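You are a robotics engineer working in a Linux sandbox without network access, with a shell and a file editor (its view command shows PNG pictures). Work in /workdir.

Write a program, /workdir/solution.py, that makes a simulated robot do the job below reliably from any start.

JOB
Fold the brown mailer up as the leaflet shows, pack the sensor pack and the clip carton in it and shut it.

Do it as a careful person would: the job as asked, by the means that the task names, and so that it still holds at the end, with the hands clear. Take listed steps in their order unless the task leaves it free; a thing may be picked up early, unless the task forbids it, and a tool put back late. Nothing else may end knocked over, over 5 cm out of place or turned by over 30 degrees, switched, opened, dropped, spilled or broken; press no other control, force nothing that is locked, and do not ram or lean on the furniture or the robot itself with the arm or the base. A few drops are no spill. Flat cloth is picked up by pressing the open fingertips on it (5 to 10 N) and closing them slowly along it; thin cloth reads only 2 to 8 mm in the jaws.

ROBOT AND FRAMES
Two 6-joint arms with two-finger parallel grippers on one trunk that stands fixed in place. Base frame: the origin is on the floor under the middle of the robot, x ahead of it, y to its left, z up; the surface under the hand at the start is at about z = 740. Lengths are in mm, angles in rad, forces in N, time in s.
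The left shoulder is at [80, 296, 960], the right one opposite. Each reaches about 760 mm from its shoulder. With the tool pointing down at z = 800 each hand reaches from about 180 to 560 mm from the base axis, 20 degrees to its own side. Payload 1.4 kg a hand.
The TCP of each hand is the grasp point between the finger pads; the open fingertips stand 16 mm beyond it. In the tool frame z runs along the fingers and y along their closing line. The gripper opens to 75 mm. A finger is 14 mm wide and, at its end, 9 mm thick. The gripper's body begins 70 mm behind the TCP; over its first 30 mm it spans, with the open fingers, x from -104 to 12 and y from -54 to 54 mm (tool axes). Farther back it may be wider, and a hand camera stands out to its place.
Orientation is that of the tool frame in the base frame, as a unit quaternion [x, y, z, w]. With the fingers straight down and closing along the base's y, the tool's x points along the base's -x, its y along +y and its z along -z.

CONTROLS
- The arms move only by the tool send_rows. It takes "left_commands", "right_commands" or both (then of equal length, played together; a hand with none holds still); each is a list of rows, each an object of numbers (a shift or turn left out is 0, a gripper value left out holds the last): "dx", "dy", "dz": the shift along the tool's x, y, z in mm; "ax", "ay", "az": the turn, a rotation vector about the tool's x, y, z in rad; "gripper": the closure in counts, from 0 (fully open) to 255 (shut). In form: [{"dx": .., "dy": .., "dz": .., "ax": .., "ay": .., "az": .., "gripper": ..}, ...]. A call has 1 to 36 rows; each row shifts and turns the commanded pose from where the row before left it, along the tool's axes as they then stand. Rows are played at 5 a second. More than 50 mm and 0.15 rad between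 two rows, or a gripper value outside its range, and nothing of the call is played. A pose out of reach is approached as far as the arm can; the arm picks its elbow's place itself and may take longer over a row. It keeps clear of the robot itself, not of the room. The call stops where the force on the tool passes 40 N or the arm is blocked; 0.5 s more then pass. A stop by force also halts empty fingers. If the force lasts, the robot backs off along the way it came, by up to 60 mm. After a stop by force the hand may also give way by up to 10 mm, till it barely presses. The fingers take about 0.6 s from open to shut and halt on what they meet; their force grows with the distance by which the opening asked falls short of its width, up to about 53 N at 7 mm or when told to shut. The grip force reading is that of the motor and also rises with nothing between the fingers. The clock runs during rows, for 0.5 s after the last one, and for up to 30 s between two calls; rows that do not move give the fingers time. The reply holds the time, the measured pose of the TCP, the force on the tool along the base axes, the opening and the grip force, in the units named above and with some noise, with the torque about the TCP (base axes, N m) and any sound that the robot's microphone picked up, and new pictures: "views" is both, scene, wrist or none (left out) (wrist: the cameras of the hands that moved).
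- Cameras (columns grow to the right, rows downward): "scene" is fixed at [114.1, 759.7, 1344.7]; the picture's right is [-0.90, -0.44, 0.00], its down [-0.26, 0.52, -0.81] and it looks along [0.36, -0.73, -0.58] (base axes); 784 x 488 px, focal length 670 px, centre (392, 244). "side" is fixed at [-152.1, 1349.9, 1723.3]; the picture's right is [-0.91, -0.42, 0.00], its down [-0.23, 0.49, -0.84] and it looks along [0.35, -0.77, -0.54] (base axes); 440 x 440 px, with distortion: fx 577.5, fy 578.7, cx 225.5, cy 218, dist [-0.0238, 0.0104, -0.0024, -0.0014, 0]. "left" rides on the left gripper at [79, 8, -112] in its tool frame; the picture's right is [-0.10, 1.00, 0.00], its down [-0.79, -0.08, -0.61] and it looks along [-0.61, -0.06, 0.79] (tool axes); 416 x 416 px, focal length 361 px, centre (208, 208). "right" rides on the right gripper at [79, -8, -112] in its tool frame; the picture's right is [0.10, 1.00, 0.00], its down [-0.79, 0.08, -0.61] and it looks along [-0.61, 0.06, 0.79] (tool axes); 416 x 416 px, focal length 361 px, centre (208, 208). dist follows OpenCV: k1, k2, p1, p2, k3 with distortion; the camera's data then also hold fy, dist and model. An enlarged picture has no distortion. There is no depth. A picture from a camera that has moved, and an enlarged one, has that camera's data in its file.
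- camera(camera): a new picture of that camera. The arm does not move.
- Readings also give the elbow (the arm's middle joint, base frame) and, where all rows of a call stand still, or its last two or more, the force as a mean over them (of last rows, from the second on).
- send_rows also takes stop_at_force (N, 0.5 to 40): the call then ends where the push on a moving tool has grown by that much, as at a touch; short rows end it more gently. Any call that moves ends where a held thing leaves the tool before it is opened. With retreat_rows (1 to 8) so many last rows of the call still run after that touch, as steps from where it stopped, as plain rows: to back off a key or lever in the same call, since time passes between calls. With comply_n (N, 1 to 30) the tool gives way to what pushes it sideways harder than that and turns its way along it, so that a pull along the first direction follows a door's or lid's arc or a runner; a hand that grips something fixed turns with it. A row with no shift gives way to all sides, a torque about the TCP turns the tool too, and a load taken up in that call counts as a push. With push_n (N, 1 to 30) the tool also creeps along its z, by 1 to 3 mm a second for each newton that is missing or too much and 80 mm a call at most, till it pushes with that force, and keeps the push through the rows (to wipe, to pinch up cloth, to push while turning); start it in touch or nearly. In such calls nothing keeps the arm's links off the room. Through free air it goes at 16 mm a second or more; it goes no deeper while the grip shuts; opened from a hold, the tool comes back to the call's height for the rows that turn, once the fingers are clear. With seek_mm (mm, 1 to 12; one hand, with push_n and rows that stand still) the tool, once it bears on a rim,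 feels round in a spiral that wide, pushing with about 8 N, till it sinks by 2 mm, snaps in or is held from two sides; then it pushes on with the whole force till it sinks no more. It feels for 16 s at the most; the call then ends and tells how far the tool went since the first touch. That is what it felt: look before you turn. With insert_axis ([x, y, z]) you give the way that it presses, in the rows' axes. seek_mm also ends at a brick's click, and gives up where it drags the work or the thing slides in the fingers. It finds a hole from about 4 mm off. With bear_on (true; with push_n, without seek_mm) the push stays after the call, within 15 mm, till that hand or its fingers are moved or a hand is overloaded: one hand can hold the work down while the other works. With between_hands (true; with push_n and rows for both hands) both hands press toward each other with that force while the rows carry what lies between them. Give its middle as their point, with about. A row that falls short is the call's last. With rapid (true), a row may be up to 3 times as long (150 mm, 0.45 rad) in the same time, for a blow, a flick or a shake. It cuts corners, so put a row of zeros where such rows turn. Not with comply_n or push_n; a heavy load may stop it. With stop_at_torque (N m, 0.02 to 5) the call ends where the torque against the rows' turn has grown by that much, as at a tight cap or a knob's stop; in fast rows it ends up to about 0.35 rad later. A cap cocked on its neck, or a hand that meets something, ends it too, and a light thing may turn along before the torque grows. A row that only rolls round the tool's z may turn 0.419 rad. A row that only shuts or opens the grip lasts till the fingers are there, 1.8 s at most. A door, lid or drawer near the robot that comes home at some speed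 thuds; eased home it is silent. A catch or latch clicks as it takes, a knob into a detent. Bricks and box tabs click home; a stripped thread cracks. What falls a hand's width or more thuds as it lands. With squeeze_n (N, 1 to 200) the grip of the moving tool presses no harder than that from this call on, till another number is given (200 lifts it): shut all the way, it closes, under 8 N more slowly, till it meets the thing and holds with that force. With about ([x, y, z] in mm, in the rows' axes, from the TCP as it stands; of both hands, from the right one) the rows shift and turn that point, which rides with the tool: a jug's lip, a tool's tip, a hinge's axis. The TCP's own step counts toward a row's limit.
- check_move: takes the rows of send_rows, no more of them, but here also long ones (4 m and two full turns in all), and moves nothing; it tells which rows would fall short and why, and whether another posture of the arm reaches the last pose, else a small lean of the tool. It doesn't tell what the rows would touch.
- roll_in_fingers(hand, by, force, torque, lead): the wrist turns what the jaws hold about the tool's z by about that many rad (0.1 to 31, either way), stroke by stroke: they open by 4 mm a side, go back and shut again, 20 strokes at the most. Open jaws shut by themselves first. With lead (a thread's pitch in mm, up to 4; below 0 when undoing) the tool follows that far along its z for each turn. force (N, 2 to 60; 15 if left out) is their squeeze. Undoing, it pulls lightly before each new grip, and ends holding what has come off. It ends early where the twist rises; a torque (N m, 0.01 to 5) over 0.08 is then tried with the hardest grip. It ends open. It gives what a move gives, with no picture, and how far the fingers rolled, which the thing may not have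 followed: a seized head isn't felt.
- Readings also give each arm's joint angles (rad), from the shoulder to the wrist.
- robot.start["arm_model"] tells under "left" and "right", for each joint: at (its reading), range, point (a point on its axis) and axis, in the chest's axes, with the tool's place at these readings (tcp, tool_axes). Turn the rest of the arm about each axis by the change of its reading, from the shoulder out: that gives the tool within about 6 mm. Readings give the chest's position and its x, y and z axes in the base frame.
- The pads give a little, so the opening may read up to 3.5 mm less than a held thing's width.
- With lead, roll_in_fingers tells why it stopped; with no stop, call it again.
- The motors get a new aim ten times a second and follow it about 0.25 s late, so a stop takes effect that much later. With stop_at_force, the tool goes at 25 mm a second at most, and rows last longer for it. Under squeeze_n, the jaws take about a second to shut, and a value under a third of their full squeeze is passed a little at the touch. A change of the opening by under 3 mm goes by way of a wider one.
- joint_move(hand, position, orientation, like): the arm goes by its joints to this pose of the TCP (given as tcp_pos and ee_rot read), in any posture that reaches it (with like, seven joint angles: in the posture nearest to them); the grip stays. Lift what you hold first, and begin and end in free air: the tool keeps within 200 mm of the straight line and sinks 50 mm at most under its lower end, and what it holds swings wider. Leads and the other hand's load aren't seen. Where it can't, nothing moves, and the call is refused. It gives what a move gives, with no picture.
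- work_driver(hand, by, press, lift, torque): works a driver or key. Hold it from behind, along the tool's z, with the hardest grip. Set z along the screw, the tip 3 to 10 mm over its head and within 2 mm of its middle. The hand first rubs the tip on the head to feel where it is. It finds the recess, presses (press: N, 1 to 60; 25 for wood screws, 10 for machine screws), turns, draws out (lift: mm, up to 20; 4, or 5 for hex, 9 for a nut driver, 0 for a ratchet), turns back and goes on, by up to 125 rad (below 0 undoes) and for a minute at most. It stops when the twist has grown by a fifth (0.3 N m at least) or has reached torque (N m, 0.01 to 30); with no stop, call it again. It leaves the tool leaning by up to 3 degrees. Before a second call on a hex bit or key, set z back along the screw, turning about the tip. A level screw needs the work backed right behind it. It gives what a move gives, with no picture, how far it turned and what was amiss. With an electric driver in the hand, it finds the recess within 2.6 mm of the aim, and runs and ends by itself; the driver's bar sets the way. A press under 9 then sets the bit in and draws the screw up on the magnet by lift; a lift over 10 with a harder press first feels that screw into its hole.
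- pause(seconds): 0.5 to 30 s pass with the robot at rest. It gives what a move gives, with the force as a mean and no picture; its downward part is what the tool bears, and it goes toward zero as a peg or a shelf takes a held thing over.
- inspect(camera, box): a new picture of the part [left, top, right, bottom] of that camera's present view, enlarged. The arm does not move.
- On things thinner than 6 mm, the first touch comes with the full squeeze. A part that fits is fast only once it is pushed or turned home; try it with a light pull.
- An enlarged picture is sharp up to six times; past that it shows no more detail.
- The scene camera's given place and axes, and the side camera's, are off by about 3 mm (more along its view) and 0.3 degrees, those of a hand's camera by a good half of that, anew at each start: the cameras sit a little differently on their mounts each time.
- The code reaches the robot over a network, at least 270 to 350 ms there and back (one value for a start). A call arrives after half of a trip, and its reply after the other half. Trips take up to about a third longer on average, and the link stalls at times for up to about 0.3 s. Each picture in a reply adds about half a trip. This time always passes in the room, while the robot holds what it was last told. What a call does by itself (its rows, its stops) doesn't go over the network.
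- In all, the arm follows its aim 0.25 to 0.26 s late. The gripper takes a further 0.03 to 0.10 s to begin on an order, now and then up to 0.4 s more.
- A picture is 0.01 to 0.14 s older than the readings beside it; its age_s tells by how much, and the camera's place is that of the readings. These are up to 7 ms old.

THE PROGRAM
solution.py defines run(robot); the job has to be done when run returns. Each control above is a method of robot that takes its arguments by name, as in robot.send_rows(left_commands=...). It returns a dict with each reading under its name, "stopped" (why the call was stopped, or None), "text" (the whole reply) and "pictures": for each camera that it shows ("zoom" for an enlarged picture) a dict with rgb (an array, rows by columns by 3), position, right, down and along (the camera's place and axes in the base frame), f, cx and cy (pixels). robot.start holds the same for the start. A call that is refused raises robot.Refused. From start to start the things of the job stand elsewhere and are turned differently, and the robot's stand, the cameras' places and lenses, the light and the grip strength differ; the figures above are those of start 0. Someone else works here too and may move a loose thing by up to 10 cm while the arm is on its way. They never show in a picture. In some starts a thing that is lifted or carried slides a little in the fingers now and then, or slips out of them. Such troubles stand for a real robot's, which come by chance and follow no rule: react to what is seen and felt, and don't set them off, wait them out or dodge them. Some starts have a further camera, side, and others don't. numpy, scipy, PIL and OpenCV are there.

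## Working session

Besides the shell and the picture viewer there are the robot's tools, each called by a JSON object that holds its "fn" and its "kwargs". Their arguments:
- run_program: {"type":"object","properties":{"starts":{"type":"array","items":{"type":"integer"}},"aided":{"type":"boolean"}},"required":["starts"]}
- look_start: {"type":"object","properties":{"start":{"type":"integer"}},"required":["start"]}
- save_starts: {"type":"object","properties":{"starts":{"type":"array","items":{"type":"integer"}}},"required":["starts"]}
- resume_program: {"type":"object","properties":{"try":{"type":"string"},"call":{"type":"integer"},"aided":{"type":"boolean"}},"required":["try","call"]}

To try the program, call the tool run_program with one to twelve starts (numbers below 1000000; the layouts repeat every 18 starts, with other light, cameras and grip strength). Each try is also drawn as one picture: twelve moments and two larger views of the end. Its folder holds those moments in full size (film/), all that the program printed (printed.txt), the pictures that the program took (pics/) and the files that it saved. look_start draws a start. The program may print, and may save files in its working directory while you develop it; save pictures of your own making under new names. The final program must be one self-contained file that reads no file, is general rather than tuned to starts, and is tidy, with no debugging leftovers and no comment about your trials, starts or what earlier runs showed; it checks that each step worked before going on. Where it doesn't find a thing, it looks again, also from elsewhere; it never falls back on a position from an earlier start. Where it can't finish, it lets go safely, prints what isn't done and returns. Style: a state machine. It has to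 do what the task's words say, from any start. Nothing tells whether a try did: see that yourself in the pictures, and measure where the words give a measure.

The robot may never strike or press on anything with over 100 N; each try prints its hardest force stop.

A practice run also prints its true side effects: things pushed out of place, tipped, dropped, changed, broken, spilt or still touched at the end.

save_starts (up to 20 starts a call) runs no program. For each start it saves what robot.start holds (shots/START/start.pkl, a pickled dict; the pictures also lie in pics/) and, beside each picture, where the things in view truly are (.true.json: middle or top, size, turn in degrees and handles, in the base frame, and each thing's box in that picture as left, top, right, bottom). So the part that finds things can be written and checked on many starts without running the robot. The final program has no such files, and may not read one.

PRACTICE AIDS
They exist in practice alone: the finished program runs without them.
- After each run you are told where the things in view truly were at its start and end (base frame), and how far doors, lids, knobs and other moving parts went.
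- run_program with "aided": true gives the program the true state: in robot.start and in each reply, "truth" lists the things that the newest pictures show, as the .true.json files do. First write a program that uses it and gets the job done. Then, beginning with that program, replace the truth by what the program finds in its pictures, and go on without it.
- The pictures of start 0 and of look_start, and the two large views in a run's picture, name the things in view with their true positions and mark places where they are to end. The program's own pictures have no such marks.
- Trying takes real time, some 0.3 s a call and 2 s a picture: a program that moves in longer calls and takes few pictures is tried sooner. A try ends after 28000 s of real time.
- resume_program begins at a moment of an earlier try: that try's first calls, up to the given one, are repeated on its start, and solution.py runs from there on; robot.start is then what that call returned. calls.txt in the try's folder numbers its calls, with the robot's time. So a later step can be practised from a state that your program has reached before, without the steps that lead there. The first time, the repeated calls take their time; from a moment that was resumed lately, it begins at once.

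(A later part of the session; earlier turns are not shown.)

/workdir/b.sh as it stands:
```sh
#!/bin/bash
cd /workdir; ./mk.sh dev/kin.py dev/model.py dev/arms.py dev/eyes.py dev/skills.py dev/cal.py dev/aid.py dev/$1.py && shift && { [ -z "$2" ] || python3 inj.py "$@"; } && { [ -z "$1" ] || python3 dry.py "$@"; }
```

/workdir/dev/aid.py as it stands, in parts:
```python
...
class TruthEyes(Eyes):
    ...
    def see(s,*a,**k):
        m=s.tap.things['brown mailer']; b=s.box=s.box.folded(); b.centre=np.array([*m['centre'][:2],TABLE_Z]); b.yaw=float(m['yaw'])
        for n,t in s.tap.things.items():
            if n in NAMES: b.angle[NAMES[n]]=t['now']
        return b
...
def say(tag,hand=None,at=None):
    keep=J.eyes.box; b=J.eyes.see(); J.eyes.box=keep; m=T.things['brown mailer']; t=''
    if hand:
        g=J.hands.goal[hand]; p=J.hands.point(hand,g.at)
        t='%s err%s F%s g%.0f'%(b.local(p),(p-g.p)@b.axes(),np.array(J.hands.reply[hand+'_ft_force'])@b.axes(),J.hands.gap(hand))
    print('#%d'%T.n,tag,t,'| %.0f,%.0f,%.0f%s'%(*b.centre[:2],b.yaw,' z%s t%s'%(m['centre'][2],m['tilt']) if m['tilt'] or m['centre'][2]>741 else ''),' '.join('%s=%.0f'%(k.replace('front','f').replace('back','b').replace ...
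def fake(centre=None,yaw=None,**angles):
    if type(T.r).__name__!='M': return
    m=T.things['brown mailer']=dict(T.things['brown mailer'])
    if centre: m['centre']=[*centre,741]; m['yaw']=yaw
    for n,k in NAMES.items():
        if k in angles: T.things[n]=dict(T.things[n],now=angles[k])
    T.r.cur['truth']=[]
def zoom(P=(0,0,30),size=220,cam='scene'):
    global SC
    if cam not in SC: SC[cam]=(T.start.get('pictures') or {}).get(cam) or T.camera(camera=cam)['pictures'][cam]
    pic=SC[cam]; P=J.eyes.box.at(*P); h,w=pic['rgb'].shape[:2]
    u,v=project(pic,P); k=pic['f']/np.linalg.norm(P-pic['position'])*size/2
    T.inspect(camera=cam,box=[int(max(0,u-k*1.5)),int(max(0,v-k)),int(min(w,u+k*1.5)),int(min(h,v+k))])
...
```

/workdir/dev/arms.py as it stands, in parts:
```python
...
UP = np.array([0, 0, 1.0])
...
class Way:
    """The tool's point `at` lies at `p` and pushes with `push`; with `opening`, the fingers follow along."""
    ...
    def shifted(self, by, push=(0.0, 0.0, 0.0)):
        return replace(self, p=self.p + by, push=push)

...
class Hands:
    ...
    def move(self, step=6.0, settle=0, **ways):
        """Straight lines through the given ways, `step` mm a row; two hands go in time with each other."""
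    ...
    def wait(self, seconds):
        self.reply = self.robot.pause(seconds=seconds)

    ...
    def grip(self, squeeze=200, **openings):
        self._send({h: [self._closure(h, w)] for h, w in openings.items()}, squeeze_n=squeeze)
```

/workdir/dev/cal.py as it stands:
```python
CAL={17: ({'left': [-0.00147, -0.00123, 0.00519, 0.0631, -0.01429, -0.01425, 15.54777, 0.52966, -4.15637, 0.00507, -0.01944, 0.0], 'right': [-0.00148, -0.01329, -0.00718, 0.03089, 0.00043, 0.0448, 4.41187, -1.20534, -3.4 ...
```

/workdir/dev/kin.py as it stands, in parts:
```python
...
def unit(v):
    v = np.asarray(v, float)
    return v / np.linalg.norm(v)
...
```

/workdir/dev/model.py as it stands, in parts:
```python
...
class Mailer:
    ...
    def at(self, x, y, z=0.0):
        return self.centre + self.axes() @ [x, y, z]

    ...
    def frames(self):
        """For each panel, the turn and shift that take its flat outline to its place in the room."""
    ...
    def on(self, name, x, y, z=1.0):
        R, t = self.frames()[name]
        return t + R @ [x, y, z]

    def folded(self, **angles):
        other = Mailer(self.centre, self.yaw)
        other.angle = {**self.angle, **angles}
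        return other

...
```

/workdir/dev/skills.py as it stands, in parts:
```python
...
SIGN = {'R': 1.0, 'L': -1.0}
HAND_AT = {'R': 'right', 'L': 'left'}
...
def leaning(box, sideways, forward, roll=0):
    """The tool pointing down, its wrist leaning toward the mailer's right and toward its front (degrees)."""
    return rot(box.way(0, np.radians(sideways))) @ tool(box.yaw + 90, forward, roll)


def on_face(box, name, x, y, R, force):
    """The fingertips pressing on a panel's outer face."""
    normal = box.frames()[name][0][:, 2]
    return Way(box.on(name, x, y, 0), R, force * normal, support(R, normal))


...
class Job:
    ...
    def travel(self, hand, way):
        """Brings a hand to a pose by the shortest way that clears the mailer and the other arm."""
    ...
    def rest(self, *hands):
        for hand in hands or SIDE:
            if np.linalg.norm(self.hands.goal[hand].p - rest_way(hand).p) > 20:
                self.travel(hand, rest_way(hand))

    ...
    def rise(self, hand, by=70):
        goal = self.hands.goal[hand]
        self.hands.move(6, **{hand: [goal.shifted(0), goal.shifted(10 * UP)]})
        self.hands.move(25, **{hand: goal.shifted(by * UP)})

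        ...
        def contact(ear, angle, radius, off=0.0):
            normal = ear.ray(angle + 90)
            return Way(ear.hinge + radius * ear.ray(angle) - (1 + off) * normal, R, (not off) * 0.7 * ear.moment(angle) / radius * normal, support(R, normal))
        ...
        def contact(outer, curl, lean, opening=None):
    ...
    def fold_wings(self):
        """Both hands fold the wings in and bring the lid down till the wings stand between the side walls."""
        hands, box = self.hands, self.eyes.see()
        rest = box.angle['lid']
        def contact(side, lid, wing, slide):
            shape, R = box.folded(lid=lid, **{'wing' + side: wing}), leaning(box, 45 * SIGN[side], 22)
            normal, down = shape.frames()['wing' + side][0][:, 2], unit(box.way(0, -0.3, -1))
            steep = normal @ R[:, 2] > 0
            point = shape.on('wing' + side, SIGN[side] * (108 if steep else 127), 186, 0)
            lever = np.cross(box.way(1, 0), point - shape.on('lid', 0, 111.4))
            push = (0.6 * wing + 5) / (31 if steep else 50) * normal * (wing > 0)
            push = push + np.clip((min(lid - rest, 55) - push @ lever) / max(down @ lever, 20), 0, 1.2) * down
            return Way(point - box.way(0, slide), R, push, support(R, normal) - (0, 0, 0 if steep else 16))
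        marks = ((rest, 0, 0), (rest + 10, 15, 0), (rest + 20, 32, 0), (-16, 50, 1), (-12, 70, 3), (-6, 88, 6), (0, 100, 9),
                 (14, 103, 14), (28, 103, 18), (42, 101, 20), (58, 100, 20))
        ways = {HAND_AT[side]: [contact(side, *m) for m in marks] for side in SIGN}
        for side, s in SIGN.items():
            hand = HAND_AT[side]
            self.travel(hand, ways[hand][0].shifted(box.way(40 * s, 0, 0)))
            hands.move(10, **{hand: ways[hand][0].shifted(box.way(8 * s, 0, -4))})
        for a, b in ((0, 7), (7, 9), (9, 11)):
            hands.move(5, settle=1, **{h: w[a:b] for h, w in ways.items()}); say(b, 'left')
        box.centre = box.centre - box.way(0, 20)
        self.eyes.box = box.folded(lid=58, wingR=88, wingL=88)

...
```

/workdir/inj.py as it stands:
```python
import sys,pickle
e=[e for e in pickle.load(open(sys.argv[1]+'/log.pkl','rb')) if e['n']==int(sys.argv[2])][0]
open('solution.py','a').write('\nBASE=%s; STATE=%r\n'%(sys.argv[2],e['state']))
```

```bash
cd /workdir && python3 - <<'E'
s=open('dev/skills.py').read()
a=s.index("        marks = ((rest, 0, 0), (rest + 10, 15, 0)")
s=s[:a]+'''        marks = ((rest, 0, 0), (rest + 10, 15, 0), (rest + 20, 32, 0), (-16, 50, 1), (-12, 70, 3), (-6, 88, 6), (0, 100, 8),
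                 (14, 102, 10), (28, 104, 10), (45, 106, 10))
        ways = {HAND_AT[side]: [contact(side, *m) for m in marks] for side in SIGN}
        for side, s in SIGN.items():
            hand = HAND_AT[side]
            self.travel(hand, ways[hand][0].shifted(box.way(40 * s, 0, 0)))
            hands.move(10, **{hand: ways[hand][0].shifted(box.way(8 * s, 0, -4))})
        hands.move(6, settle=1, **ways); say('wings', 'left')
        hands.move(8, **{h: [contact(side, *m) for m in ((20, 100, 12), (0, 90, 14))] for side, h in HAND_AT.items()})
        hands.move(8, **{h: hands.goal[h].shifted(box.way(45 * SIGN[side], 0, 15)) for side, h in HAND_AT.items()}); say('off')

    def lower_lid(self):
        """Each hand straddles a corner of the lid, keeps the wing in with one finger and brings the lid down with the other."""
        hands, box = self.hands, self.eyes.see()
        def corner(side, lid, wing, slide, opening=42):
            s, shape = SIGN[side], box.folded(lid=lid, **{'wing' + side: wing})
            R, normal = leaning(box, 45 * s, 0, -s * np.interp(lid, (3, 60), (45, 22))), shape.frames()['wing' + side][0][:, 2]
            push = 0.045 * max(0, wing - box.angle['wing' + side]) * normal + 0.015 * (lid - box.angle['lid']) * unit(shape.frames()['lid'][0][:, 2] - UP)
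            return Way(shape.on('wing' + side, s * 107, 180, 0) - box.way(0, slide), R, push, (7 * np.tanh(8 * normal @ R[:, 0]), -s * (opening / 2 + 0.3 * (opening - 42)), 16), opening)
        hands.grip(left=62, right=62)
        first = {h: corner(side, box.angle['lid'], box.angle['wing' + side], 0, 62) for side, h in HAND_AT.items()}
        first = {h: replace(w, at=(w.at[0], np.sign(w.at[1]) * 24, 16)) for h, w in first.items()}
        for hand, way in first.items():
            self.travel(hand, way.shifted(-60 * way.R[:, 2]))
        hands.move(10, settle=1, **first); say('corner', 'left')
        marks = ((box.angle['lid'], 80, 0), (5, 98, 2), (20, 102, 6), (40, 104, 8), (60, 104, 8))
        for a, b in ((0, 2), (2, 4), (4, 5)):
            hands.move(5, settle=1, **{h: [corner(side, *m) for m in marks[a:b]] for side, h in HAND_AT.items()}); say(b, 'left')
        box.centre = box.centre - box.way(0, 8)
        self.eyes.box = box.folded(lid=58, wingR=88, wingL=88)

    def shut_lid(self):
        """One hand keeps the lid down while the other folds the tuck flap in behind the front wall; then the lid is pressed home."""
        hands, box = self.hands, self.eyes.box
        def lid(angle, force):
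            return on_face(box.folded(lid=angle), 'lid', -28, 182, leaning(box, -45, -8), force)
        def tuck(angle, fold, load=1.0):
            return on_face(box.folded(lid=angle, tuck=fold), 'tuck', 10, 249, leaning(box, 30, 30, 90), load * (0.9 * fold + 8) / 33)
        def release(hand):
            hands.grip(**{hand: 60})
            hands.move(10, **{hand: hands.goal[hand].shifted(-55 * hands.goal[hand].R[:, 2])})
            hands.grip(**{hand: 0}); say('free', hand)
        release('left')
        hands.move(12, left=lid(58, 0).shifted(box.way(0, 12, 22)))
        hands.move(5, settle=1, left=lid(58, 1.2)); say('lid', 'left')
        release('right')
        self.travel('right', tuck(58, 0, 0).shifted(25 * UP))
        folds = (0, 30, 60, 90, 115)
        hands.move(5, settle=1, left=[lid(58, 1.2)] * 3, right=[tuck(58, t) for t in folds[:3]]); say(60, 'right')
        hands.move(5, settle=1, left=[lid(58, 1.2), lid(58, 1.8)], right=[tuck(58, t) for t in folds[3:]]); say(115, 'right')
        hands.move(4, settle=1, left=[lid(66, 2), lid(75, 2.2)], right=[tuck(66, 115), tuck(75, 112)]); say('in', 'right')
        zoom((0, -30, 60), 200)
        hands.move(8, right=hands.goal['right'].shifted(box.way(15, -30, 20))); say('off', 'left')
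        self.rest('right')
        hands.move(4, settle=2, left=[lid(88, 3), lid(98, 4)]); say('shut', 'left')
        hands.wait(10)
        self.rise('left'); say('end')
        self.rest()
'''
s=s.replace("-s * (opening / 2 + 0.3 * (opening - 42)), 16), opening)","-s * (21 + (opening - 42) / 8), 16), opening)")
s=s.replace("        first = {h: replace(w, at=(w.at[0], np.sign(w.at[1]) * 24, 16)) for h, w in first.items()}\n","")
s=s.replace("            self.travel(hand, way.shifted(-60 * way.R[:, 2]))\n        hands.move(10, settle=1, **first)","            self.travel(hand, way.shifted(-60 * way.R[:, 2]))\n        hands.move(10, settle=1, **first)")
open('dev/skills.py','w').write(s)
E
cat > dev/x13.py <<'E'
START=17
def exp():
    say('start')
    J.fold_wings(); fake((410,0),-91,lid=3,wingR=58,wingL=58); J.lower_lid(); J.shut_lid(); zoom((0,0,40),220)
E
./b.sh x13 runs/051_start17 275
```

```text
dry ok
```

```bash
cd /workdir && wc -l dev/*.py && cat b.sh
```

```text
   63 dev/aid.py
  153 dev/arms.py
    1 dev/cal.py
   16 dev/e1.py
   18 dev/e2.py
   13 dev/e3.py
   18 dev/e4.py
   18 dev/e5.py
   31 dev/e6.py
   28 dev/e7.py
  187 dev/eyes.py
   29 dev/fit0.py
   94 dev/kin.py
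   93 dev/lab.py
  126 dev/model.py
  532 dev/skills.py
   18 dev/x1.py
    6 dev/x10.py
   10 dev/x11.py
    8 dev/x12.py
    4 dev/x13.py
    6 dev/x2.py
   25 dev/x3.py
   21 dev/x4.py
   17 dev/x5.py
    8 dev/x6.py
   16 dev/x7.py
    5 dev/x8.py
    5 dev/x9.py
 1569 total
#!/bin/bash
cd /workdir; ./mk.sh dev/kin.py dev/model.py dev/arms.py dev/eyes.py dev/skills.py dev/cal.py dev/aid.py dev/$1.py && shift && { [ -z "$2" ] || python3 inj.py "$@"; } && { [ -z "$1" ] || python3 dry.py "$@"; }
```

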